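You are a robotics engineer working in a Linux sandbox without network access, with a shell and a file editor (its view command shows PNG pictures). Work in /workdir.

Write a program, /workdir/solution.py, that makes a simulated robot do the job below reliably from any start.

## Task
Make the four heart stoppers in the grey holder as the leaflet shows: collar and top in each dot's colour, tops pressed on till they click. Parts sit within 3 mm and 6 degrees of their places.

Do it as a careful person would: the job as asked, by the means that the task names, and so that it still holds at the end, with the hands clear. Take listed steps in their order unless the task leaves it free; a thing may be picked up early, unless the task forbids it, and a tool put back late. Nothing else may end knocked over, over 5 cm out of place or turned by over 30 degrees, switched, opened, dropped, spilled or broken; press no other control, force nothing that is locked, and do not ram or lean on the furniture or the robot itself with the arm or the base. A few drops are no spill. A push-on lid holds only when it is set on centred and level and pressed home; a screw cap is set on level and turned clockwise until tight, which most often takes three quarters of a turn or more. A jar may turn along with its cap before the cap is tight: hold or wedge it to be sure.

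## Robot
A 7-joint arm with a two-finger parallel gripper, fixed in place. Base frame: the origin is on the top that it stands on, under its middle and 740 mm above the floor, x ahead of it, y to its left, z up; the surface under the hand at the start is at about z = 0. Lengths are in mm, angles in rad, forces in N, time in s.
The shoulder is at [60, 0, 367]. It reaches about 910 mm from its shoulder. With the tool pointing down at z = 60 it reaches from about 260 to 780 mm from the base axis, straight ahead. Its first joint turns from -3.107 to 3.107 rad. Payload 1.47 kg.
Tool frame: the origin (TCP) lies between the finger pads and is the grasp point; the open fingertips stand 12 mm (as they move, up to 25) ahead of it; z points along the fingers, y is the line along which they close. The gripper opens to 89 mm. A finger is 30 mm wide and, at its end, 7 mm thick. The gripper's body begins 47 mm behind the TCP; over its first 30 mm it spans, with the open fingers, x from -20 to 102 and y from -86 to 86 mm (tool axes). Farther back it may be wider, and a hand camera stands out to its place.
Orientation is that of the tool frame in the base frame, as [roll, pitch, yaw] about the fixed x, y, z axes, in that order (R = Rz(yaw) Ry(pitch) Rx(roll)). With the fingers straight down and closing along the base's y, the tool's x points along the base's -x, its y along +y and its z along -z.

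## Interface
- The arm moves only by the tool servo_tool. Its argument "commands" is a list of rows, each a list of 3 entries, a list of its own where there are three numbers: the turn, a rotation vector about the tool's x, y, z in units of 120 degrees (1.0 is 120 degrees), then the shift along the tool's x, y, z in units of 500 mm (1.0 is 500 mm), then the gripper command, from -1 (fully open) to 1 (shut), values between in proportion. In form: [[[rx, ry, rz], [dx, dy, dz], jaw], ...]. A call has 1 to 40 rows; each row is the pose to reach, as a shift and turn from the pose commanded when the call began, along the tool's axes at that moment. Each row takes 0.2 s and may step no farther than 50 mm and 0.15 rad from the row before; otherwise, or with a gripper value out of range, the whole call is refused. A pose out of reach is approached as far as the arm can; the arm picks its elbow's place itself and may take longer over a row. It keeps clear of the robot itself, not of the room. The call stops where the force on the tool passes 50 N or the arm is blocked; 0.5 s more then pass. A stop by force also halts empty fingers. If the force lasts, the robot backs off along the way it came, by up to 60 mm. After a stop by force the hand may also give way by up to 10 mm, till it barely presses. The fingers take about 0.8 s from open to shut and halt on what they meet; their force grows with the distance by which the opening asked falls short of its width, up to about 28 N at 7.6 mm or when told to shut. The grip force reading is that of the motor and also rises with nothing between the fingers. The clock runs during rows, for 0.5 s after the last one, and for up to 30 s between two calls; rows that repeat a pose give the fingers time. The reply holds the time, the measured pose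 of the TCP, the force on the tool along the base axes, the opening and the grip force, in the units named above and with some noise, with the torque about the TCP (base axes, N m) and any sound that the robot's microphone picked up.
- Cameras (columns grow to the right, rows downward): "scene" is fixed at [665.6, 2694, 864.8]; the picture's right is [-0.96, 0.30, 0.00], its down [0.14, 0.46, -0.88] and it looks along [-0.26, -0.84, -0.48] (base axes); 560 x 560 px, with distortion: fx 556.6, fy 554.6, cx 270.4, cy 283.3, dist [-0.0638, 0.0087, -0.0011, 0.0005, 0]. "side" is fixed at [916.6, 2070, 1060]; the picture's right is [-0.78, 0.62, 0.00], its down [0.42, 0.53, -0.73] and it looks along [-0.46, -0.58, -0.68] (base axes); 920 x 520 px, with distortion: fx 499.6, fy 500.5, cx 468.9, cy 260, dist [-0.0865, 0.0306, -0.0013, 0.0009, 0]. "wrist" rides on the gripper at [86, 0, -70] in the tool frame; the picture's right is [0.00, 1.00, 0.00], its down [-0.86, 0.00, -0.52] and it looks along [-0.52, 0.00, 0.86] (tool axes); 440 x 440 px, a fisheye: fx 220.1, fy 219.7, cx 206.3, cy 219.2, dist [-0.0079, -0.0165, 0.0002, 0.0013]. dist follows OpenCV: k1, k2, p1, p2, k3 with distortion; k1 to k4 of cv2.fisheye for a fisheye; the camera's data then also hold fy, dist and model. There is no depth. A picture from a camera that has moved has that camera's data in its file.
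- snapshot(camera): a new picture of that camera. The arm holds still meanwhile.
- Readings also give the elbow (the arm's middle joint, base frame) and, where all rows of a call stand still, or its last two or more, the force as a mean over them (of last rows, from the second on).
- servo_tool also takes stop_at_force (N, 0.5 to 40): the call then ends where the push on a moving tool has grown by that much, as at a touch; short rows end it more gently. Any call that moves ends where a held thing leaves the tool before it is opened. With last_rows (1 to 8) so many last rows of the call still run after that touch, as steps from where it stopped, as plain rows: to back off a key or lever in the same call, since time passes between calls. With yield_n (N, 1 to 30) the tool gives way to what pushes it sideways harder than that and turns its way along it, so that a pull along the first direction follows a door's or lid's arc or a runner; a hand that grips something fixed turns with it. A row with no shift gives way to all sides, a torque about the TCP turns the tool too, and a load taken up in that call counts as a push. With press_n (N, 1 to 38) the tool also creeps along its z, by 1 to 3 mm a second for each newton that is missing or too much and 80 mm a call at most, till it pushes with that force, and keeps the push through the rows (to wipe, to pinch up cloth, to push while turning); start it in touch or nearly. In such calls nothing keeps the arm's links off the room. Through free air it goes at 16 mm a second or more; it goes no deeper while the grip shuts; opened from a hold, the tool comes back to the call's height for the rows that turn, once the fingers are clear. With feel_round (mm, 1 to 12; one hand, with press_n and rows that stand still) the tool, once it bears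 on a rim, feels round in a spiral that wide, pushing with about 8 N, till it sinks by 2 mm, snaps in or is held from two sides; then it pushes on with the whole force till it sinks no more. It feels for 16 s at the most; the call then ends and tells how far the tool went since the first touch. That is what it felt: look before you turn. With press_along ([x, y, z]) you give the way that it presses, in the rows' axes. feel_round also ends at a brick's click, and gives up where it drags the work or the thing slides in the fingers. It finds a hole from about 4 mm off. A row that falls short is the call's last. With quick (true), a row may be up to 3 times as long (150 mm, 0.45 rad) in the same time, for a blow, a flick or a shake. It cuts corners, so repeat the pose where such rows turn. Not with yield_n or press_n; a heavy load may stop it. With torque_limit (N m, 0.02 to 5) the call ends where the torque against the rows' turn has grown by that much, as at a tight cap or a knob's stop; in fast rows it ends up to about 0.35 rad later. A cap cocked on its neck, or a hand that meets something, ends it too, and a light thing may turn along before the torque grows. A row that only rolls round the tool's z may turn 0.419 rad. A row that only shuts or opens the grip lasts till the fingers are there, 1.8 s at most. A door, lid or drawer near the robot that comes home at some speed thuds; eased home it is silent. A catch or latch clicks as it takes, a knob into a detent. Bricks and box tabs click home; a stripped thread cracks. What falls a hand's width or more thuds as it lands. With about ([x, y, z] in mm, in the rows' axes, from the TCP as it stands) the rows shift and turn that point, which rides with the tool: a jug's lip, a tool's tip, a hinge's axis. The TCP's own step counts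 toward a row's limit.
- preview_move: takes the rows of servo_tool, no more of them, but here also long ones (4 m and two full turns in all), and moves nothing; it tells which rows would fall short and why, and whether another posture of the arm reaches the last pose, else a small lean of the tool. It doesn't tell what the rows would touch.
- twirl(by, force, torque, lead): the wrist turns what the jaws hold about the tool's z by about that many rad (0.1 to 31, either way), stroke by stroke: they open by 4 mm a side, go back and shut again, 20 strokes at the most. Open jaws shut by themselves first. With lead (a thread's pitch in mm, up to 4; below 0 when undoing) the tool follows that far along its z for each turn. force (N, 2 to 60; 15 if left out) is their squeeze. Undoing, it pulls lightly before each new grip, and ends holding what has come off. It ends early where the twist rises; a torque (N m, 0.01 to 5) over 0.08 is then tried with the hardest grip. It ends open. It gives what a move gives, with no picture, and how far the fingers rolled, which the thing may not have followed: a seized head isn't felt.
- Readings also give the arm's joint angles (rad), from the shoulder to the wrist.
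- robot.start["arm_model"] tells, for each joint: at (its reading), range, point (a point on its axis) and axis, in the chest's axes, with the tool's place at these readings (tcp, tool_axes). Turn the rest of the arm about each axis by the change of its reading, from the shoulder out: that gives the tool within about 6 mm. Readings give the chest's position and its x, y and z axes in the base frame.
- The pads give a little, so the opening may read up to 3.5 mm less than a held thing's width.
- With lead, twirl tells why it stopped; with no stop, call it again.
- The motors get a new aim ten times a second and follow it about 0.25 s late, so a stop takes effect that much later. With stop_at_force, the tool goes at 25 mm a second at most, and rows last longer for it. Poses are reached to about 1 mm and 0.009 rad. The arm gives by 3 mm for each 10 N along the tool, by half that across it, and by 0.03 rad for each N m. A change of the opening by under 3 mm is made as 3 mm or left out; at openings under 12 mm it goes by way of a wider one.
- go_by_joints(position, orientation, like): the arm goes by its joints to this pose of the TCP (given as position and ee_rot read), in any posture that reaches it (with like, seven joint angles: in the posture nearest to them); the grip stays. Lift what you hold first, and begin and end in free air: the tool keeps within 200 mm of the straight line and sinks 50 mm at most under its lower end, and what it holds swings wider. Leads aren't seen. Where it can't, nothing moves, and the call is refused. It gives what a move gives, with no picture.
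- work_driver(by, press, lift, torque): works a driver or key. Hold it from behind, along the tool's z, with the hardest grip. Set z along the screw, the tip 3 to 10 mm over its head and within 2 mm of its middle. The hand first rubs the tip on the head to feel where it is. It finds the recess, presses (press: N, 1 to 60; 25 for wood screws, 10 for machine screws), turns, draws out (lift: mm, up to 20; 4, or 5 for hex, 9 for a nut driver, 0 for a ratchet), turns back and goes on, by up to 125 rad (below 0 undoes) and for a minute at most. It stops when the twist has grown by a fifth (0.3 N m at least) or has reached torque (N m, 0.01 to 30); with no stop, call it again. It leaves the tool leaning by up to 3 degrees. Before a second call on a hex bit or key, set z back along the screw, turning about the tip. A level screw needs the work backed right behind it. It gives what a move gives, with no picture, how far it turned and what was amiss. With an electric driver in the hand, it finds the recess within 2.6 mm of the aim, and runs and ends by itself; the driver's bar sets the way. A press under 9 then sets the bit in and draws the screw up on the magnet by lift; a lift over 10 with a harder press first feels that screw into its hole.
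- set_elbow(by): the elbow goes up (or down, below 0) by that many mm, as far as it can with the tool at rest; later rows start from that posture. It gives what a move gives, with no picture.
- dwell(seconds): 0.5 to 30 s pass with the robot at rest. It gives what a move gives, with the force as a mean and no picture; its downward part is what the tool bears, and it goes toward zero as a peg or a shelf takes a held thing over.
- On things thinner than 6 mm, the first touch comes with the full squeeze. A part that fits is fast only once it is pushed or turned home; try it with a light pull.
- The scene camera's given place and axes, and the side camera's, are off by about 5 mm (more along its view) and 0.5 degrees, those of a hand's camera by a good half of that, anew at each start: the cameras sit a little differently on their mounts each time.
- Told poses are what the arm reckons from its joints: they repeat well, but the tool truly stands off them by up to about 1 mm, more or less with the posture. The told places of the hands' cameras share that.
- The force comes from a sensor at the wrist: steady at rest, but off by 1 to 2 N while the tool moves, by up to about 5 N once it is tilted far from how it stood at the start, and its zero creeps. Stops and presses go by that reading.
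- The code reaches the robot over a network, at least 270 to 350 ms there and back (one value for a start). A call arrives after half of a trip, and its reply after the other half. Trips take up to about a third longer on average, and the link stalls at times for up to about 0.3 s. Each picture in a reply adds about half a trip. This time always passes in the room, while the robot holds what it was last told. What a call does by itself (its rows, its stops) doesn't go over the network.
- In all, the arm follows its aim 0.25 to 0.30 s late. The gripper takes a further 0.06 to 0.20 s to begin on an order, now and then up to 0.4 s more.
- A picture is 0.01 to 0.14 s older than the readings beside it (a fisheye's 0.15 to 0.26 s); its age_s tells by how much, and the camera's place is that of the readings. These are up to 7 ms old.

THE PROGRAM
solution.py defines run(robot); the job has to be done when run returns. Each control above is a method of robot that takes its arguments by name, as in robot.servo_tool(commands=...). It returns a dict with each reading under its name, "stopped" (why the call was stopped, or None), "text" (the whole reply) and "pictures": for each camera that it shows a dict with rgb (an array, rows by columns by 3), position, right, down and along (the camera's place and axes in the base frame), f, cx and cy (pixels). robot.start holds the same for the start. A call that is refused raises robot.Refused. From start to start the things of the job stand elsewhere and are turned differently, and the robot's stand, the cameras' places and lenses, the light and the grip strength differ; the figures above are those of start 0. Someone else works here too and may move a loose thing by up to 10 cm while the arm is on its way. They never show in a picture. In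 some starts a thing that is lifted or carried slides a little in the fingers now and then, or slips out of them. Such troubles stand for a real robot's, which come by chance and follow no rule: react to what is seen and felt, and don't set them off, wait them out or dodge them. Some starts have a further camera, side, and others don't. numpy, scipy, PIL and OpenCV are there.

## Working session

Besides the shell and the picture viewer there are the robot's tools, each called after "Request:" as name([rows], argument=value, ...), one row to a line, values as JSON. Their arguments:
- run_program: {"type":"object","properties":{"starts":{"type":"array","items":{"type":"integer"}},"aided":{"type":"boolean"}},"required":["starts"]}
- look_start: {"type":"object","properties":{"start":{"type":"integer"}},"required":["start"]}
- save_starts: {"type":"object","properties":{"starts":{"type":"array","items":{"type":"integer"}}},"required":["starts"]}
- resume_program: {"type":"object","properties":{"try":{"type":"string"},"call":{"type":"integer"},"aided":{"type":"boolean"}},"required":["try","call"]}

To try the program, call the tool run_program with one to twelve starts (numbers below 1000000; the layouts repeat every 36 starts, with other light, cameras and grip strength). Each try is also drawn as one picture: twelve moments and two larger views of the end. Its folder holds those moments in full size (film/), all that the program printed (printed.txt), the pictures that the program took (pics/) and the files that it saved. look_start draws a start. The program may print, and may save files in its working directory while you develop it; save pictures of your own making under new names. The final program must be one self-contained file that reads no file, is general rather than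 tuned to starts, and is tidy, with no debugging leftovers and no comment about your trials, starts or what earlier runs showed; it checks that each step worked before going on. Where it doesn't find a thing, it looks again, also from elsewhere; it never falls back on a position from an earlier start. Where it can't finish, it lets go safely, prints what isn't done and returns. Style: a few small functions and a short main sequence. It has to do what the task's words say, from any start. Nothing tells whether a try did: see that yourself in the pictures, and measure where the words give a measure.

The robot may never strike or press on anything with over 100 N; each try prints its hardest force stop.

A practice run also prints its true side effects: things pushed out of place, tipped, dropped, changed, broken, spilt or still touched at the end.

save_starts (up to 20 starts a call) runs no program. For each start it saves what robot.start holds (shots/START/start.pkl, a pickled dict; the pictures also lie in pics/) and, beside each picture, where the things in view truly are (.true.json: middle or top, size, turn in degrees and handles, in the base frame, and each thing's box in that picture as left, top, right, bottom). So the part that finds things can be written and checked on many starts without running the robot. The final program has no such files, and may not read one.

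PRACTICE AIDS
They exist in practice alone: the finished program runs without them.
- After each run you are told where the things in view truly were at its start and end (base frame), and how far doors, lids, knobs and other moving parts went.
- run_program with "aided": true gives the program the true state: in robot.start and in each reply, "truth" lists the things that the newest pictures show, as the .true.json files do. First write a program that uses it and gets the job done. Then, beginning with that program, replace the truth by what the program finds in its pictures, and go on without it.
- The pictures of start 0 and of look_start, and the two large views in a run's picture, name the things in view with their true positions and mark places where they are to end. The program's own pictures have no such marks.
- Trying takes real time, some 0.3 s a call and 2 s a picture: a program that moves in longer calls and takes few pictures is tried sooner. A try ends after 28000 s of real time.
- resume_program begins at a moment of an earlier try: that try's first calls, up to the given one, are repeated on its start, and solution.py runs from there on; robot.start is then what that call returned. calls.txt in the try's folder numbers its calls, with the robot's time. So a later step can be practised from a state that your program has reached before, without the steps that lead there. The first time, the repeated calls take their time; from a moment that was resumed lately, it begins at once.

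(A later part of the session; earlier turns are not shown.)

```bash
cd /workdir; ls; ls runs | tail -8; wc -l src/*.py dev.py; cat runs/020_start12/log.txt | head -150
```

```text
__pycache__
build.sh
c1.py
c2.py
c3.py
cam.py
data.py
dev.py
e1.py
e2.py
e3.py
e4.py
exp_base.py
exp_kin.py
lay.py
layouts.pkl
lg.py
mock.py
mont.py
par.sh
pics
rp.py
runs
shots
solution.py
src
start0
t1.py
t10.py
t11.py
t12.py
t13.py
t14.py
t15.py
t16.py
t17.py
t2.py
t20.py
t21.py
t22.py
t3.py
t4.py
t5.py
t6.py
t7.py
t8.py
t9.py
tplan.py
tr.py
v
vis.py
world.py
019_start15
019_start16
019_start17
019_start18
020_start12
020_start14
020_start15
020_start16
  176 src/p1.py
   77 src/p2.py
  131 src/p3.py
  231 src/p4.py
  113 src/p5.py
  115 src/p6.py
  176 src/p7.py
  255 src/p8.py
   78 dev.py
 1352 total
[0s p0] SURVEY stopper
[27s p10]   find holder None ['[378.  118.5  20. ] l0 0.53']
[27s p10]   find leaflet None ['[520.6 -17.    0. ] l0 0.33']
[52s p14]   refit holder [381.5 116.9  20. ] lean 0 sure 0.65/6338 ERR [-0.5 -0.1  0. ] tilt 0 dyaw -0 by [-0.1  0.1  0. ]
[52s p14]   sits stopper 0 False stopper [445.  187.1  42.6] lean 0 sure 0.26/769 ERR [-76.  -42.9   6.6] tilt 0 dyaw 47 by [ 2.5 -0.2  0.6]
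[52s p14]   sits stopper 1 False stopper [402.3 136.8  43.8] lean 0 sure 0.28/808 ERR [-118.7  -93.2    7.8] tilt 0 dyaw 47 by [-2.7 -1.2  1.8]
[52s p14]   sits stopper 2 False stopper [368.4  91.   44.3] lean 0 sure 0.29/813 ERR [-152.6 -139.     8.3] tilt 0 dyaw 47 by [0.9 2.5 2.3]
[52s p14]   sits stopper 3 False stopper [329.1  37.4  45.5] lean 0 sure 0.28/745 ERR [   4.1 -262.6    9.5] tilt 0 dyaw 23 by [-0.9 -1.7  3.5]
[67s p18]   find block None ['[605.8 191.9  19. ] l0 0.76']
[67s p18]   find board None ['[226.5 -46.4  14. ] l0 0.85']
[67s p18]   find collar red ['[463.7 282.3   6. ] l0 1.18']
[67s p18]   find collar yellow ['[407.2 427.5   6. ] l0 1.12']
[67s p18]   find collar teal ['[481.   66.8   6. ] l0 1.18']
[67s p18]   find collar purple ['[309.4 170.2   6. ] l0 1.12']
[67s p18]   find top red ['[209.7 -46.6  26.4] l91 0.81']
[67s p18]   find top yellow ['[427.  -45.5  10.8] l95 0.93']
[67s p18]   find top teal ['[ 180.3 -193.4   10.2] l95 0.85']
[67s p18]   find top purple ['[ 319.4 -159.8   10.6] l92 0.94']
[67s p18]   find stopper None ['[535.6 334.4  36. ] l0 0.76', '[324.  299.6  36. ] l0 0.76', '[468.9 442.5  36. ] l0 0.75', '[520.3 230.   36. ] l0 0.63']
[67s p18] survey done: spots 170 clutter [[880, 432], [776, 456], [784, 600], [720, 548], [856, 532], [576, 896], [-300, -572], [-300, -672]] mount [-0.6 -0.4  1. ] ('red', 'yellow', 'teal', 'purple')
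[67s p18] PICK stopper [535.6 334.4  41. ] cost 1.8 width 26/44 tilt 0 [ 0.6  0.6 -0.   1.8  0.   0.8  0.9]
[103s p19]   refit stopper [535.8 333.5  36. ] lean 0 sure 0.59/219 ERR [-0.2 -0.5  0. ] tilt 0 dyaw 45 by [ 0.2 -0.9  0. ]
[103s p19]   refit stopper [469.6 441.8  36. ] lean 0 sure 0.26/51 ERR [-0.4 -1.2  0. ] tilt 0 dyaw 8 by [ 0.7 -0.8  0. ]
[107s p20]   refit stopper [535.6 333.8  36. ] lean 0 sure 0.70/286 ERR [-0.4 -0.2  0. ] tilt 0 dyaw 45 by [-0.2  0.3  0. ]
[107s p20]   refit yellow collar [406.8 427.9   6. ] lean 0 sure 0.31/19 ERR [-1.2 -0.1  0. ] tilt 0 dyaw -22 by [-0.4  0.4  0. ]
[118s p20]   gap 25.6
[118s p21]   load stopper [535.2 333.5 130.7] lean 0 sure 0.77/611 ERR [-0.8 -0.5 -0.3] tilt 1 dyaw 45 by [-0.2  0.  -0. ] [ 0.   0.6 -0. ]
[120s p21] PUT IN 0 [442.5 187.3   8. ] tool tilt 1
[120s p22]   load stopper [442.  186.9 138.9] lean 1 sure 0.94/611 ERR [-1.  -0.1 -0.1] tilt 1 dyaw 45 by [-0.3  0.   0. ] [ 0.  -0.5  0. ]
[120s p22]   refit holder [381.8 116.9  20. ] lean 0 sure 0.70/898 ERR [-0.2 -0.1  0. ] tilt 0 dyaw -0 by [0.3 0.  0. ]
[123s p23]   load stopper [442.3 187.2 114.3] lean 0 sure 0.84/611 ERR [-0.7  0.2  0.3] tilt 1 dyaw 45 by [ 0.1 -0.   0. ] [ 0.  -0.2 -0. ]
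[123s p23]   refit holder [381.9 116.6  20. ] lean 0 sure 0.65/859 ERR [-0.1 -0.4  0. ] tilt 0 dyaw -0 by [ 0.  -0.3  0. ]
[134s p23]   threaded 0.1 [0.3 0.2]
[139s p24]   sits stopper 0 True stopper [443.7 186.7  42.1] lean 0 sure 0.79/209 ERR [-0.3 -0.3  0.1] tilt 0 dyaw 73 by [ 0.8 -0.3  0.1]
[139s p24] PICK stopper [324.  299.6  41. ] cost 2.2 width 26/44 tilt 10 [ 0.8  0.2 -0.   2.3  0.   0.8  0. ]
[146s p25]   refit stopper [324.  300.1  36. ] lean 0 sure 0.73/228 ERR [-1.   0.1  0. ] tilt 0 dyaw -30 by [0.  0.5 0. ]
[150s p26]   refit stopper [324.  299.8  36. ] lean 0 sure 0.73/291 ERR [-1.  -0.2  0. ] tilt 0 dyaw -30 by [ 0.  -0.2  0. ]
[161s p26]   gap 25.6
[161s p27]   load stopper [333.6 310.  131. ] lean 2 sure 0.86/760 ERR [-0.4 -0.   0. ] tilt 1 dyaw -30 by [ 0.4  0.  -0. ] [ 0.  -1.7  0. ]
[164s p27] PUT IN 1 [405.4 137.7   8. ] tool tilt 8
[164s p28]   load stopper [404.9 137.8 138.9] lean 2 sure 0.87/760 ERR [-1.1 -0.2 -0.1] tilt 2 dyaw -30 by [-0.6 -0.  -0. ] [-0.   1.5  0. ]
[164s p28]   refit holder [382.  116.9  20. ] lean 0 sure 0.58/1123 ERR [ 0.  -0.1  0. ] tilt 0 dyaw -0 by [0.2 0.3 0. ]
[167s p29]   load stopper [405.2 138.9 113.8] lean 0 sure 0.96/760 ERR [-0.8 -0.1 -0.2] tilt 1 dyaw -30 by [-0.  0. -0.] [0.  0.1 0. ]
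[167s p29]   refit holder [381.7 116.9  20. ] lean 0 sure 0.54/1176 ERR [-0.3 -0.1  0. ] tilt 0 dyaw -0 by [-0.3 -0.   0. ]
[178s p29]   threaded 0.2 [0.3 0.3]
[184s p30]   sits stopper 1 True stopper [407.2 138.6  44.4] lean 0 sure 0.76/234 ERR [1.2 0.6 2.4] tilt 0 dyaw 44 by [2.  0.7 2.4]
[184s p30] PICK stopper [468.9 442.5  41. ] cost 2.3 width 26/44 tilt 10 [ 0.8  0.7 -0.   1.5  0.2  1.   0.9]
[192s p31]   refit stopper [469.4 442.7  36. ] lean 0 sure 0.70/231 ERR [-0.6 -0.3  0. ] tilt 0 dyaw 8 by [0.6 0.2 0. ]
[195s p32]   refit stopper [469.2 442.1  36. ] lean 0 sure 0.73/300 ERR [-0.8 -0.9  0. ] tilt 0 dyaw 8 by [-0.3 -0.6  0. ]
[195s p32]   refit stopper [520.7 228.9  36. ] lean 0 sure 0.26/31 ERR [-0.3 -1.1  0. ] tilt 0 dyaw -6 by [ 0.4 -1.   0. ]
[206s p32]   gap 25.6
[206s p33]   load stopper [482.2 438.9 130.5] lean 1 sure 0.65/605 ERR [-0.8 -0.1 -0.5] tilt 1 dyaw 8 by [-0.8 -0.   0. ] [ 0.  -0.9  0. ]
[210s p33] PUT IN 2 [367.7  88.5   8. ] tool tilt 9
[210s p34]   load stopper [368.2  88.2 138.8] lean 0 sure 0.85/605 ERR [ 0.2 -0.8 -0.2] tilt 1 dyaw 9 by [0.7 0.  0. ] [-0.   0.4 -0. ]
[210s p34]   refit holder [381.9 116.9  20. ] lean 0 sure 0.55/1389 ERR [-0.1 -0.1  0. ] tilt 0 dyaw -0 by [0.2 0.1 0. ]
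[212s p35]   load stopper [367.1  88.3 114.4] lean 1 sure 0.81/605 ERR [0.1 0.3 0.4] tilt 1 dyaw 9 by [-0.3 -0.  -0. ] [-0.  -1.5 -0. ]
[212s p35]   refit holder [381.8 116.8  20. ] lean 0 sure 0.53/1475 ERR [-0.2 -0.2  0. ] tilt 0 dyaw -0 by [-0.1 -0.1  0. ]
[223s p35]   threaded -0.1 [0.3 0.1]
[228s p36]   sits stopper 2 True stopper [368.6  88.8  42.9] lean 0 sure 0.60/227 ERR [ 0.6 -0.2  0.9] tilt 0 dyaw 23 by [0.8 0.3 0.9]
[228s p36] PICK stopper [520.3 230.   41. ] cost 2.6 width 26/44 tilt 10 [ 0.4  0.5 -0.   1.9  0.2  0.9  0.8]
[235s p37]   refit stopper [521.  229.6  36. ] lean 0 sure 0.58/228 ERR [ 0.  -0.4  0. ] tilt 0 dyaw -6 by [ 0.7 -0.4  0. ]
[238s p38]   refit stopper [521.  229.8  36. ] lean 0 sure 0.65/294 ERR [-0.  -0.2  0. ] tilt 0 dyaw -6 by [-0.   0.2  0. ]
[249s p38]   gap 25.6
[249s p39]   load stopper [533.5 222.7 131.4] lean 1 sure 0.61/820 ERR [ 0.5 -0.3  0.4] tilt 0 dyaw -6 by [ 0.5  0.  -0. ] [0.  0.7 0. ]
[251s p39] PUT IN 3 [330.3  39.2   8. ] tool tilt 10
[251s p40]   load stopper [329.4  39.  139.1] lean 2 sure 0.65/820 ERR [0.4 0.  0.1] tilt 1 dyaw -6 by [-0.2 -0.   0. ] [-0.  -2.3 -0. ]
[251s p40]   refit holder [381.9 117.   20. ] lean 0 sure 0.54/1209 ERR [-0.1 -0.   0. ] tilt 0 dyaw -0 by [0.1 0.1 0. ]
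[254s p41]   load stopper [329.8  39.2 114.1] lean 1 sure 0.68/820 ERR [-0.2  0.2  0.1] tilt 2 dyaw -6 by [-0.8 -0.   0. ] [0.  0.9 0. ]
[254s p41]   refit holder [381.4 116.9  20. ] lean 0 sure 0.53/1286 ERR [-0.6 -0.1  0. ] tilt 0 dyaw -0 by [-0.5 -0.1  0. ]
[265s p41]   threaded -0.1 [0.2 0.4]
[270s p42]   sits stopper 3 True stopper [332.1  39.2  44.6] lean 0 sure 0.63/225 ERR [1.1 0.2 2.6] tilt 0 dyaw 9 by [2.1 0.  2.6]
[277s p44]   study red top [210.5 -46.3  26.3] lean 91 sure 0.81/702 ERR [-0.5 -0.3  0.3] tilt 93 dyaw -1
[277s p44] PICK red top [210.5 -46.3  26.3] cost 11.1 width 49/67 tilt 31 [-0.4 -0.  -0.   2.7  0.1  1.   0. ]
[286s p45]   refit red top [210.9 -46.5  26.3] lean 91 sure 0.79/276 ERR [-0.1 -0.5  0.3] tilt 93 dyaw 1 by [ 0.5 -0.2  0. ]
[290s p46]   refit red top [210.9 -46.6  26.3] lean 91 sure 0.71/344 ERR [-0.1 -0.6  0.3] tilt 93 dyaw -0 by [-0.  -0.1  0. ]
[301s p46]   gap 49.6
[301s p47]   load red top [248.2 -65.1 121.8] lean 91 sure 0.76/702 ERR [ 1.2 -0.1 -0.2] tilt 93 dyaw -1 by [ 0.5  0.  -0. ] [-0.   2.3  0.7]
[305s p47] SET DOWN [283.5 352.   11.3] lean 93 tool tilt 33
[305s p48]   load red top [307.8 351.6 105.6] lean 95 sure 0.98/702 ERR [-0.2  0.6 -0.4] tilt 96 dyaw 3 by [-0.8 -0.   0. ] [-0.  -0.5 -3.9]
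[314s p48]     servo_tool call 132 [309.2, 356.5, 29.8] F [0.0, -0.2, 0.5] gap 49.6 stopped in row 17: t []
[319s p49]   refit red top [308.2 351.6  10. ] lean 93 sure 1.06/328 ERR [-0.8  0.6  0. ] tilt 93 dyaw 1 by [-0.4 -0.3  0. ]
[327s p51]   study yellow top [426.6 -45.5  10.5] lean 92 sure 0.93/842 ERR [-0.4 -0.5  0.5] tilt 93 dyaw 0
[327s p51] PICK yellow top [426.6 -45.5  10.5] cost 4.2 width 48/66 tilt 52 [ 0.5  0.5 -0.   2.2 -0.8  1.2  2.6]
[341s p52]   refit yellow top [426.4 -44.7  10.5] lean 92 sure 0.90/252 ERR [-0.6  0.3  0.5] tilt 93 dyaw -1 by [-0.2  0.9  0. ]
[345s p53]   refit yellow top [426.6 -44.8  10.5] lean 92 sure 0.97/297 ERR [-0.4  0.2  0.5] tilt 93 dyaw -1 by [ 0.2 -0.1  0. ]
[356s p53]   gap 48.8
[356s p54]   load yellow top [434.6   2.4 105.2] lean 93 sure 1.18/842 ERR [-0.4  0.4  0.2] tilt 93 dyaw -2 by [0.4 0.  0. ] [-0.   1.1  1.3]
[364s p54] SET DOWN [180. 320.   0.] lean 0 tool tilt 41
[364s p55]   load yellow top [180.8 320.9 119.2] lean 11 sure 1.14/842 ERR [ 0.8  0.9 -0.8] tilt 2 dyaw 8 by [ 1. -0.  0.] [ 0.4 10.4 -4.7]
[373s p55]     servo_tool call 155 [191.1, 338.6, 38.1] F [0.5, -0.3, 0.5] gap 48.4 stopped in row 18: t []
[378s p56]   refit yellow top [177.2 315.9  24.5] lean 0 sure 0.92/369 ERR [ 0.2  0.9 -0.5] tilt 0 dyaw -0 by [-3.2 -4.7  0. ]
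[394s p58]   study purple top [ 319.6 -159.3    9.9] lean 93 sure 0.94/638 ERR [-0.4 -0.3 -0.1] tilt 93 dyaw -1
[394s p58] PICK purple top [ 319.6 -159.3    9.9] cost 5.3 width 48/66 tilt 43 [-0.   0.2  0.1  2.6 -0.8  1.  -0.4]
[405s p59]   refit purple top [ 319.1 -159.1    9.9] lean 93 sure 0.83/272 ERR [-0.9 -0.1 -0.1] tilt 93 dyaw -1 by [-0.4  0.2  0. ]
[409s p60]   refit purple top [ 319.1 -158.9    9.9] lean 93 sure 0.84/331 ERR [-0.9  0.1 -0.1] tilt 93 dyaw -0 by [-0.   0.2  0. ]
[420s p60]   gap 48.0
[420s p61]   load purple top [ 339.3 -113.8  102.9] lean 87 sure 0.69/638 ERR [ 0.3  1.2 -2.1] tilt 93 dyaw 2 by [ 2.3 -0.   0. ] [ 0.2  5.8 -3.4]
[427s p61] SET DOWN [532. 384.   0.] lean 0 tool tilt 44
[427s p62]   load purple top [532.5 383.1 118.8] lean 1 sure 0.68/638 ERR [-0.5  1.1 -0.2] tilt 6 dyaw -0 by [-0.8  0.  -0. ] [ 0.  -0.1  0.4]
[427s p62]   refit red collar [462.2 281.9   6. ] lean 0 sure 0.07/10 ERR [-1.8 -0.1  0. ] tilt 0 dyaw -77 by [-1.5 -0.4  0. ]
[436s p62]     servo_tool call 182 [543.2, 364.0, 41.5] F [0.2, 0.1, 0.7] gap 48.0 stopped in row 16: t []
[442s p63]   refit purple top [532.1 378.1  24.5] lean 0 sure 0.73/145 ERR [-0.9 -0.9 -0.5] tilt 0 dyaw 0 by [ 0.2 -5.8 -0. ]
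[455s p65]   study teal top [ 180.1 -192.7   10.2] lean 93 sure 0.85/584 ERR [ 0.1 -0.7  0.2] tilt 93 dyaw -0
[455s p65] PICK teal top [ 180.1 -192.7   10.2] cost 10.3 width 48/66 tilt 17 [-1.2 -0.1  0.2  2.8 -0.1  0.7 -0. ]
[462s p66]   refit teal top [ 180.3 -192.8   10.2] lean 93 sure 0.98/347 ERR [ 0.3 -0.8  0.2] tilt 93 dyaw 1 by [ 0.2 -0.1  0. ]
[466s p67]   refit teal top [ 180.1 -192.4   10.2] lean 93 sure 1.05/434 ERR [ 0.1 -0.4  0.2] tilt 93 dyaw 0 by [-0.2  0.5  0. ]
[477s p67]   gap 47.6
[477s p68]   load teal top [ 197.7 -208.2  105.1] lean 92 sure 1.02/584 ERR [ 0.7 -0.2  0.1] tilt 92 dyaw -3 by [ 0.2 -0.  -0. ] [ 0.  -1.3  3.5]
[486s p68] SET DOWN [258.7 497.3  11.3] lean 93 tool tilt 16
[486s p69]   load teal top [276.4 479.5 105.3] lean 95 sure 0.95/584 ERR [-1.6  0.5 -0.7] tilt 94 dyaw -0 by [ 0.3  0.  -0. ] [ 0.1  2.3 -3.2]
[486s p69]   refit yellow collar [407.5 428.7   6. ] lean 0 sure 0.36/14 ERR [-0.5  0.7  0. ] tilt 0 dyaw -22 by [0.3 1.2 0. ]
[496s p69]     servo_tool call 208 [282.7, 474.1, 29.3] F [0.3, 0.0, 0.5] gap 47.6 stopped in row 16: t []
[501s p70]   refit teal top [275.7 479.9  10. ] lean 93 sure 0.99/362 ERR [-1.3 -0.1  0. ] tilt 93 dyaw -0 by [-0.8 -0.3  0. ]
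[507s p72]   study red top [308.1 351.   10.1] lean 92 sure 0.98/702 ERR [-0.9  0.   0.1] tilt 93 dyaw 0
[507s p72] PICK red top [308.1 351.   10.1] cost 3.8 width 48/66 tilt 42 [ 0.7  0.7 -0.   1.6  0.5  1.4  0.5]
[522s p73]   refit red top [309.2 351.2  10.1] lean 92 sure 0.93/275 ERR [0.2 0.2 0.1] tilt 93 dyaw 0 by [1.1 0.2 0. ]
[526s p74]   refit red top [309.4 350.9  10.1] lean 92 sure 0.90/335 ERR [ 0.4 -0.1  0.1] tilt 93 dyaw -1 by [ 0.2 -0.3  0. ]
[537s p74]   gap 47.6
[537s p75]   load red top [359.2 348.3 103.1] lean 88 sure 0.93/702 ERR [ 3.2  0.3 -1.9] tilt 93 dyaw -1 by [ 2.6  0.  -0. ] [-0.   4.4  0.7]
[544s p75] SET DOWN [436. 352.   0.] lean 0 tool tilt 46
[544s p76]   load red top [435.7 353.3 118.3] lean 0 sure 0.97/702 ERR [ 0.7 -0.7  1.3] tilt 5 dyaw 0 by [-1.3 -0.  -0. ] [-0.  -0.2 -0.3]
[553s p76]     servo_tool call 230 [426.0, 369.5, 42.4] F [-0.1, -0.5, 1.3] gap 47.6 stopped in row 16: t []
[558s p77]   refit red top [433.  355.3  24.5] lean 0 sure 1.01/144 ERR [-1.   0.3 -0.5] tilt 0 dyaw 0 by [-2.9  2.8  0. ]
[565s p79]   study teal top [275.9 480.   10. ] lean 92 sure 0.95/584 ERR [-1.1  0.  -0. ] tilt 93 dyaw 0
[565s p79] PICK teal top [275.9 480.   10. ] cost 3.9 width 48/66 tilt 52 [ 0.7  0.6  0.   2.   1.1  1.  -2.5]
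[582s p80]   refit teal top [276.4 479.7  10. ] lean 92 sure 0.89/252 ERR [-0.6 -0.3 -0. ] tilt 93 dyaw 1 by [ 0.4 -0.4  0. ]
[586s p81]   refit teal top [276.7 479.2  10. ] lean 92 sure 1.01/304 ERR [-0.3 -0.8 -0. ] tilt 93 dyaw -0 by [ 0.3 -0.5  0. ]
[597s p81]   gap 47.6
[597s p82]   load teal top [309.5 446.4 106.7] lean 104 sure 1.11/584 ERR [-0.5  0.4  1.7] tilt 93 dyaw 2 by [ 2.  0. -0.] [ 0.3 12.1 -2.8]
[600s p82] SET DOWN [251.5 480.   11.3] lean 93 tool tilt 41
[600s p83]   load teal top [275.9 480.6 105.1] lean 95 sure 1.00/584 ERR [-1.1  0.6  1.1] tilt 82 dyaw 2 by [ 0.5 -0.  -0. ] [-0.   2.   0.1]
[608s p83]     servo_tool call 252 [290.2, 480.2, 35.5] F [0.3, 0.6, 0.4] gap 47.6 stopped in row 12: t []
[613s p84]   refit teal top [278.7 479.5  10. ] lean 93 sure 0.93/259 ERR [-0.3  0.5  0. ] tilt 93 dyaw 0 by [ 2.8 -0.6  0. ]
[613s p84]   refit yellow collar [397.7 426.8   6. ] lean 0 sure 0.07/27 ERR [-10.3  -1.2   0. ] tilt 0 dyaw -22 by [-9.5 -0.7  0. ]
[621s p86]   study teal top [278.6 479.2   9.8] lean 94 sure 1.00/584 ERR [-0.4  0.2 -0.2] tilt 93 dyaw -0
[621s p86] PICK teal top [278.6 479.2   9.8] cost 3.8 width 48/66 tilt 54 [ 0.7  1.1  0.1  1.   0.6  1.7 -2.5]
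[640s p87]   refit teal top [278.7 479.5   9.8] lean 94 sure 0.96/246 ERR [-0.3  0.5 -0.2] tilt 93 dyaw 0 by [0.1 0.3 0. ]
[644s p88]   refit teal top [279.  479.5   9.8] lean 94 sure 1.04/297 ERR [-0.   0.5 -0.2] tilt 93 dyaw -0 by [ 0.3 -0.   0. ]
[655s p88]   gap 47.6
[655s p89]   load teal top [326.6 478.  104.8] lean 96 sure 1.32/584 ERR [-0.4  0.  -0.2] tilt 93 dyaw -1 by [0.2 0.  0. ] [-0.   2.6  0.5]
[662s p89] SET DOWN [244. 352.   0.] lean 0 tool tilt 42
[662s p90]   load teal top [244.1 354.  117.9] lean 9 sure 0.99/584 ERR [ 0.1  2.  -2.1] tilt 3 dyaw 3 by [ 2.5 -0.  -0. ] [ 0.2  8.7 -2.3]
[671s p90]     servo_tool call 274 [244.2, 372.1, 38.2] F [0.3, -0.1, 1.0] gap 47.6 stopped in row 17: t []
[676s p91]   refit teal top [243.6 346.5  24.5] lean 0 sure 0.92/370 ERR [-1.4  0.5 -0.5] tilt 0 dyaw -1 by [-0.5 -5.7  0. ]
[676s p91] PICK red collar [463.7 282.3   6. ] cost 1.4 width 30/48 tilt 0 [ 0.6  0.4  0.   2.2 -0.   0.6 -0.7]
[684s p92]   refit red collar [464.1 282.2   6. ] lean 0 sure 0.98/155 ERR [0.1 0.2 0. ] tilt 0 dyaw -77 by [ 0.4 -0.1  0. ]
[684s p92]   refit teal collar [482.7  66.5   6. ] lean 0 sure 0.37/22 ERR [ 1.7 -0.5  0. ] tilt 0 dyaw -79 by [ 1.7 -0.2  0. ]
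[684s p92]   refit purple collar [310.4 169.7   6. ] lean 0 sure 0.35/21 ERR [ 0.4 -0.3  0. ] tilt 0 dyaw 70 by [ 1.1 -0.5  0. ]
[688s p93]   refit red collar [463.6 282.    6. ] lean 0 sure 1.01/191 ERR [-0.4  0.   0. ] tilt 0 dyaw -77 by [-0.5 -0.1  0. ]
[688s p93]   refit teal collar [481.5  66.9   6. ] lean 0 sure 0.27/17 ERR [ 0.5 -0.1  0. ] tilt 0 dyaw -79 by [0.4 0.1 0. ]
```

```bash
cd /workdir; cat src/p1*.py src/p2*.py src/p3*.py
```

```text
"""Makes the four heart stoppers in the grey holder: stoppers, then collars, then tops.

Lengths are in mm, poses are 4 x 4 matrices in the base frame, and most functions take whole arrays of them.
"""
import itertools
from dataclasses import dataclass, replace

import cv2
import numpy as np
from numpy.linalg import inv, norm
from scipy import ndimage
from scipy.optimize import least_squares
from scipy.spatial import ConvexHull
from scipy.spatial.transform import Rotation

X, Y, Z = np.eye(3)
COLOURS = ("red", "yellow", "teal", "purple")


class Setback(Exception):
    """A step did not work; it may be tried again."""


# ---------------------------------------------------------------- poses

def shift(vector):
    vector = np.asarray(vector, float)
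    pose = np.tile(np.eye(4), vector.shape[:-1] + (1, 1))
    pose[..., :3, 3] = vector
    return pose


def turn(vector, degrees=1.0):
    """The turn about a unit vector by so many degrees, or by a rotation vector given in degrees."""
    vector = np.multiply.outer(np.radians(degrees), vector)
    pose = shift(0 * vector)
    pose[..., :3, :3] = Rotation.from_rotvec(vector.reshape(-1, 3)).as_matrix().reshape(vector.shape + (3,))
    return pose


def moved(pose, points):
    return points @ pose[..., :3, :3].swapaxes(-1, -2) + pose[..., None, :3, 3]


def where(pose):
    return pose[..., :3, 3]


def bearing(vector):
    return np.degrees(np.arctan2(vector[..., 1], vector[..., 0]))


def lean(pose):
    """How many degrees the z axis of a pose is off the vertical."""
    return np.degrees(np.arccos(np.clip(pose[..., 2, 2], -1, 1)))


def grid(*axes):
    return np.array(list(itertools.product(*axes)), float)


DOWN = turn(Y, 180)


# ---------------------------------------------------------------- shapes of things

WAYS = np.array([way / norm(way) for way in grid(*[range(-2, 3)] * 3) if abs(way).max() == 2])


class Solid:
    """A convex piece of a thing, with the look that it has in a picture and its edges cut into short strokes."""

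    def __init__(self, look, *points):
        self.look, self.points = look, np.vstack(points)
        self.reach = (self.points @ WAYS.T).max(0)
        self.low, self.high = self.points.min(0), self.points.max(0)
        hull, strokes, sides = ConvexHull(self.points), [], []
        self.planes, length = hull.equations, max(6, norm(self.high - self.low) / 25)
        for face, corner in itertools.product(range(len(self.planes)), range(3)):
            planes = self.planes[[face, hull.neighbors[face, corner]]]
            start, end = self.points[np.sort(np.delete(hull.simplices[face], corner))]
            if np.cross(planes[0, :3], planes[1, :3]) @ (end - start) > 1e-6:
                cuts = np.linspace(start, end, int(norm(end - start) / length) + 2)
                strokes += zip(cuts, cuts[1:])
                sides += [planes] * (len(cuts) - 1)
        self.strokes, self.sides = np.array(strokes), np.array(sides)
        self.sharp = (self.sides[:, 0, :3] * self.sides[:, 1, :3]).sum(1) < 0.5


def box(x, y, z):
    return grid(x, y, z)


def rod(radius, z, x=0, y=0):
    return np.vstack([moved(shift([x, y, level]) @ turn(Z, np.arange(0, 360, 18)), radius * X[None])[:, 0] for level in z])


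HOLES = grid([-93, -31, 31, 93], [6], [40])
DOTS = grid([-93, -31, 31, 93], [-23], [40])
LOBES = [moved(turn(X, 90), rod(14.5, (-9, 9), x, 34.5)) for x in (-9.5, 9.5)]
SHAPES = {
    "stopper": [Solid("steel", rod(13, (34, 48))), Solid("steel", rod(4, (48, 72))),
                Solid("dark", rod(7.3, [11]), rod(9.5, [28])), Solid(None, rod(5, [0]), rod(9.5, [34]))],
    "collar": [Solid("own", rod(15, (0, 12)))],
    "top": [Solid("own", *LOBES, box((-9.5, 9.5), (-9, 9), [14])), Solid("neck", rod(11, (0, 14))), Solid("dark", rod(4, (0, 0.1)))],
    "holder": [Solid("plain", box((-126, 126), (-37, 37), (0, 40))), Solid("grey", box((-126, 126), (-37, 37), (39.9, 40))),
               *[Solid("dark", rod(10, (39.9, 40), x, y)) for x, y, _ in HOLES],
               *[Solid("any", rod(7.5, (39.9, 40), x, y)) for x, y, _ in DOTS]],
    "block": [Solid("wood", box((-50, 50), (-54, 54), (0, 38))),
              *[Solid("dark", rod(10.5, (37.9, 38), x, y)) for x, y in grid((-29, 29), (-32, 32))]],
    "board": [Solid("wood", box((-64, 64), (-70, 70), (0, 16))),
              *[Solid(None, rod(3.5, (16, 27), x, y)) for x, y in grid((-41, 41), (-46, 46))]],
    "leaflet": [Solid("grey", box((-210, 210), (0, 1), [0]), box((-210, 210), (135, 136), [265])),
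                Solid(None, box((-213, 213), (-3, 190), [0]), box((-213, 213), (132, 190), [270])),
                *[Solid(None, box(x, (0, 190), [0]), box(x, (130, 190), [270])) for x in ((-2000, -520), (520, 2000))],
                Solid(None, box((-2000, 2000), (195, 500), (0, 1500)))],
    "clutter": [Solid(None, rod(50, (0, 45)))],
    "stand": [Solid("plain", box((-135, 137), (-127, 212), (70, 100))), Solid("plain", rod(100, (0, 70), 0, 40)),
              Solid("plain", rod(68, (100, 430), 60)), Solid(None, rod(70, (100, 1200), -100, 172))],
}
MIDDLE = {"stopper": 41, "collar": 6, "top": 24.5, "holder": 20, "block": 19, "board": 8, "leaflet": 0, "clutter": 0, "stand": 0}
SEAT_HEIGHT = {"stopper": 6, "collar": 54, "top": 66}


@dataclass(eq=False)
class Thing:
    """Its pose is that of the middle of its underside, with z up as it stands when in use."""
    kind: str
    colour: str
    pose: np.ndarray
    slot: int = None
    sureness: float = 0
    shown: float = 0

    def __str__(self):
        return f"{self.colour} {self.kind}" if self.colour else self.kind

    @property
    def middle(self):
        return where(self.pose @ shift(MIDDLE[self.kind] * Z))

    @property
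    def balls(self):
        """Points all over it, as balls of no size."""
        points = moved(self.pose, np.vstack([solid.points[::3] for solid in SHAPES[self.kind]]))
        return np.column_stack([points, np.zeros(len(points))])

    @property
    def upright(self):
        return bool(lean(self.pose) < 30)


def seat(kind, slot):
    """The pose on the holder where a part belongs."""
    return shift(HOLES[slot] * [1, 1, 0] + SEAT_HEIGHT[kind] * Z)


def clearance(balls, things, enough=30):
    """The least gap between the things and each set of balls (x, y, z, radius)."""
    flat = balls.reshape(-1, 4).T.copy()
    gaps = np.full(flat.shape[1], float(enough))
    for thing in things:
        solids = SHAPES[thing.kind]
        corners = moved(thing.pose, np.vstack([solid.points for solid in solids]))[..., None]
        close = np.flatnonzero(np.maximum(corners.min(0) - flat[:3], flat[:3] - corners.max(0)).max(0) < flat[3] + enough)
        local = thing.pose[:3, :3].T @ (flat[:3, close] - thing.pose[:3, 3:])
        for solid in solids:
            near = np.maximum(solid.low[:, None] - local, local - solid.high[:, None]).max(0) < flat[3, close] + enough
            found = (WAYS @ local[:, near] - solid.reach[:, None]).max(0) - flat[3, close[near]]
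            gaps[close[near]] = np.minimum(gaps[close[near]], found)
    return gaps.reshape(balls.shape[:-1]).min(-1)


def moved_balls(pose, balls):
    centres = moved(pose, balls[:, :3])
    return np.concatenate([centres, np.broadcast_to(balls[:, 3:], centres.shape[:-1] + (1,))], -1)


# ---------------------------------------------------------------- the arm

SHOULDER, CAMERA = np.array([60.0, 0, 0]), np.array([86.0, 0, -70])
HAND = np.vstack([grid([0], (-22, 22), (-102, -128), [42]), grid([0], [0], (-170, -205, -240, -275), [52]),
                  [[0, 0, -62, 16], [84, 0, -72, 25], [55, 0, -95, 30]]])


def fingertip(gap):
    """How far the fingertips stand ahead of the TCP at an opening."""
    return np.sqrt(55 ** 2 - (gap / 2 - 9) ** 2) - 30.1


def finger_balls(gap):
    """Points on the two fingers and balls round their knuckles, in the tool frame."""
    profile = [(0, 0), (7, 0), (13.5, 12), (13.5, 25), (13.5, 37), (0, 12), (0, 25)]
    balls = [(x, out, back, 0) for x in np.linspace(-15, 15, 5) for out, back in profile]
    balls += [(x, out, back, 15) for x in (-5, 5) for out, back in [(12, 50), (26, 62), (30 - gap / 4, 88)]]
    balls = np.array(balls) * [1, 1, -1, 1] + [0, gap / 2, fingertip(gap), 0]
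    return np.vstack([balls, balls * [1, -1, 1, 1]])


class Kinematics:
    """Tool poses from joint angles and back, from the arm's own model."""

    def __init__(self, start):
        model, chest = start["arm_model"], shift(start["chest position"])
        chest[:3, :3] = np.transpose(start["chest axes"])
        self.zero = np.array(model["at"])
        self.low, self.high = (np.array(model["range"]) + [0.1, -0.1]).T
        self.points = moved(chest, np.array(model["point"]))
        self.axes = np.array(model["axis"]) @ chest[:3, :3].T
        self.axes /= norm(self.axes, axis=1, keepdims=True)
        self.twists = np.zeros((7, 4, 4))
        self.twists[:, :3, :3] = np.cross(np.eye(3), self.axes[:, None])
        self.twists[:, :3, 3] = np.cross(self.points, self.axes)
        self.tool = chest @ shift(model["tcp"])
        self.tool[:3, :3] = Rotation.from_matrix(chest[:3, :3] @ np.transpose(model["tool_axes"])).as_matrix()

    def forward(self, joints):
        """The tool's poses, and a point on and the direction of each joint's axis."""
        pose, points, axes = np.eye(4), [], []
        for angle, twist, point, axis in zip((joints - self.zero).T[..., None, None], self.twists, self.points, self.axes):
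            pose = pose @ (np.eye(4) + np.sin(angle) * twist + (1 - np.cos(angle)) * (twist @ twist))
            points.append(pose[:, :3, :3] @ point + where(pose))
            axes.append(pose[:, :3, :3] @ axis)
        return pose @ self.tool, np.stack(points, 1), np.stack(axes, 1)

    def seed(self, goals, roll):
        """Elbow-up postures to start a search from, with the forearm rolled by so much."""
        joints = np.tile([0, 0.4, 0, 2.0, roll, 0.7, 0], (len(goals), 1))
        joints[:, 0] = np.radians(bearing(where(goals @ shift(-240 * Z)) - SHOULDER))
        rest = inv(self.forward(joints)[0]) @ goals
        joints[:, 6] = np.arctan2(rest[:, 1, 0] - rest[:, 0, 1], rest[:, 0, 0] + rest[:, 1, 1])
        return joints

    def inverse(self, goals, joints, steps=25):
        """Joint angles for the goals near the given ones, and whether they reach them."""
        for step in range(steps):
            pose, points, axes = self.forward(joints)
            rest = Rotation.from_matrix(goals[:, :3, :3] @ pose[:, :3, :3].swapaxes(1, 2)).as_rotvec()
            error = np.hstack([(where(goals) - where(pose)) / 250, rest])
            slopes = np.concatenate([np.cross(axes, where(pose)[:, None] - points) / 250, axes], 2)
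            pull = -joints * [0, 0, 0.3, 0, 0.02, 0, 0.02] * (step < steps - 8)
            wanted = error - np.einsum("nji,nj->ni", slopes, pull)
            change = pull + (slopes @ np.linalg.solve(slopes.swapaxes(1, 2) @ slopes + 1e-3 * np.eye(6), wanted[..., None]))[..., 0]
            joints = np.clip(joints + change / np.maximum(1, 2 * abs(change).max(1, keepdims=True)), self.low, self.high)
        return joints, norm(error, axis=1) < 0.005

    def balls(self, joints):
        """Balls round the wrist joint, the forearm, the elbow and the upper arm."""
        _, points, axes = self.forward(joints)
        wrist, elbow = points[:, 5], points[:, 3]
        centres = [wrist + side * axes[:, 5] for side in (-30, 30)] + [wrist - back * axes[:, 4] for back in (60, 120, 190)]
        centres = np.stack(centres + [elbow, elbow - 80 * axes[:, 2]], 1)
        return np.concatenate([centres, np.full_like(centres[..., :1], 60)], 2)


# ---------------------------------------------------------------- choosing grips and ways

SPINS = turn(Z, np.arange(0, 360, 15))
FLIPS = turn(Z, np.array([0, 180]))
HOVER = 95


def tool_in_grip(tilt, low, width):
    """The tool's pose for jaws that close along y on a line rising from the origin, their lowest corner at z = low."""
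    side = 1 if tilt >= 0 else -1
    corner = [side * max(15 - abs(tilt) / 3, -10), 0, low]
    return shift(corner) @ DOWN @ turn(Y, tilt) @ shift([15 * side, 0, -fingertip(width)])


def grips(part):
    """The ways to hold a part: tool poses in its frame, its widths there, costs, and the turns that leave it alike."""
    if part.upright:
        base, width = {"stopper": (33.5, 26), "collar": (0, 30), "top": (19, 18)}[part.kind]
        lines, spins = [(shift(base * Z), width, 0)], FLIPS if part.kind == "top" else SPINS
        lines += [(shift(22 * Z) @ turn(Z, 90), 48, 3)] * (part.kind == "top")
    elif part.kind == "top":
        flat = turn(X, -90 * np.sign(part.pose[2, 1])) @ shift(-9 * Z) @ turn(Z, 90)
        lines = [(shift(z * Z) @ flat @ flip, 48, abs(z - 34.5) / 10) for z in (29.5, 34.5, 39.5) for flip in FLIPS]
        lines, spins = lines + [(shift(24.5 * Z) @ flat @ turn(Z, 90) @ flip, 49, 0) for flip in FLIPS], FLIPS[:1]
    else:
        radius = 13 if part.kind == "stopper" else 15
        flat = shift(MIDDLE[part.kind] * Z) @ turn(Z, bearing(part.pose[2, :2])) @ turn(Y, 90) @ shift(-radius * Z)
        lines, spins = [(flat @ flip, 2 * radius, 0) for flip in FLIPS], FLIPS[:1]
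    lows = (1.5, 5) if part.kind != "collar" else (1.5, 3)
    found = [(line @ tool_in_grip(tilt, low, width), width, cost + (low - 1.5) / 8)
             for line, width, cost in lines for tilt in range(-70, 71, 10) for low in lows]
    return *map(np.array, zip(*found)), spins


def way_back(poses, rise):
    """The poses drawn back from a grip: 15 mm straight up, then on along the tool, but steeply."""
    back = -poses[..., :3, 2] * [1, 1, 0]
    back = back / np.maximum(1, norm(back, axis=-1, keepdims=True) / 0.6) + Z
    return shift(min(rise, 15) * Z + max(rise - 15, 0) * back) @ poses


def straight_up(poses, rise):
    return shift(rise * Z) @ poses


def crowding(gap):
    return np.where(gap > 0, 6 * np.exp(-np.maximum(gap, 0) / 4), np.inf)


def postures(arm, poses, above, things):
    """The best posture for each pose that leads on to the one above it: its cost, and its joint angles up there."""
    model, count = arm.model, len(poses)
    seeds = np.vstack([model.seed(poses, roll) for roll in (0, -1.6, 1.6)])
    joints, reached = model.inverse(np.tile(poses, (3, 1, 1)), seeds)
    upper, reached_above = model.inverse(np.tile(above, (3, 1, 1)), joints, steps=10)
    balls = model.balls(joints)
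    gap = np.minimum(clearance(balls, things), (balls[..., 2] - balls[..., 3]).min(1))
    slack = np.minimum(np.minimum(joints, upper) - model.low, model.high - np.maximum(joints, upper)).min(1)
    awkward = 2 * np.exp(-np.array([slack / 0.12, joints[:, 3] / 0.4, abs(joints[:, 5]) / 0.2])).sum(0)
    twisted = 6 * joints[:, 2] ** 2 + abs(joints[:, 4]) / 8 + (joints[:, 5] < 0)
    cost = crowding(gap) + awkward + twisted + abs(upper - joints).max(1) ** 2 + abs(upper - arm.joints).max(1) / 10
    cost += sum(8 * np.exp(-(norm(upper - failed, axis=1) / 0.4) ** 2) for failed in arm.failures)
    best = np.where(reached & reached_above & (abs(joints[:, 2]) < 0.7), cost, np.inf).reshape(3, count)
    pick = best.argmin(0) * count + np.arange(count)
    return best.min(0), upper[pick]


def rate(arm, poses, gap, things, way, cargo=None):
    """How hard it is to come to tool poses along a way and go back with any cargo: costs, and joint angles up there."""
    balls = np.vstack([finger_balls(gap), HAND])
    cost, joints = lean(poses @ DOWN) / 30, np.zeros((len(poses), 7))
    cost[moved_balls(poses, balls).dot([0, 0, 1, -1]).min(1) < 0.5] = np.inf
    least = np.full(len(poses), np.inf)
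    for rise, spare in ((0, 5), (6, 0), (18, 0), (40, 0), (65, 0), (HOVER, 0)):
        live = np.isfinite(cost)
        raised = way(poses[live], rise)
        gaps = clearance(moved_balls(raised, balls), things)
        if cargo and rise > 15:
            gaps = np.minimum(gaps, clearance(moved_balls(raised @ inv(poses[live]), cargo.balls), things) + 4)
        least[live] = np.minimum(least[live], gaps + spare)
        cost[np.flatnonzero(live)[gaps < 0]] = np.inf
    cost += crowding(least)
    live = np.isfinite(cost)
    if live.any():
        extra, joints[live] = postures(arm, poses[live], way(poses[live], HOVER), things)
        cost[live] += extra
    return cost, joints


@dataclass
class Grip:
    cost: float
    hold: np.ndarray
    width: float
    opening: float
    joints: np.ndarray
    taken: np.ndarray


def choose_grip(arm, part, goals, goal_costs, things):
    """The best grip on a part with which it can also be put at one of the goal poses, or None."""
    holds, widths, costs, spins = grips(part)
    others = [thing for thing in things if thing is not part]
    found = []
    for width, (play, extra) in itertools.product(np.unique(widths), [(18, 0), (10, 1)]):
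        styles = np.flatnonzero(widths == width)
        poses = (part.pose @ spins[:, None] @ holds[styles]).reshape(-1, 4, 4)
        cost, joints = rate(arm, poses, width + play, others, way_back, part)
        for column, style in enumerate(styles):
            best = cost[column::len(styles)].argmin()
            index = best * len(styles) + column
            found.append((style, Grip(cost[index] + costs[style] + extra, spins[best] @ holds[style], width, width + play, joints[index], part.pose)))
    best, placing = None, {}
    for style, grip in sorted(found, key=lambda entry: entry[1].cost):
        if not grip.cost < (best.cost if best else np.inf):
            break
        if style not in placing:
            placing[style] = choose_goal(arm, holds[style], grip.width, goals, goal_costs, others)[0]
        grip.cost += placing[style]
        if grip.cost < (best.cost if best else np.inf):
            best = grip
    return best


def choose_goal(arm, hold, width, goals, goal_costs, things):
    """The best of the goal poses for a part held so: its cost, its number, and the joint angles above it."""
    cost, joints = rate(arm, goals @ hold, width + 10, things, straight_up)
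    best = (cost + goal_costs).argmin()
    return cost[best] + goal_costs[best], best, joints[best]
```

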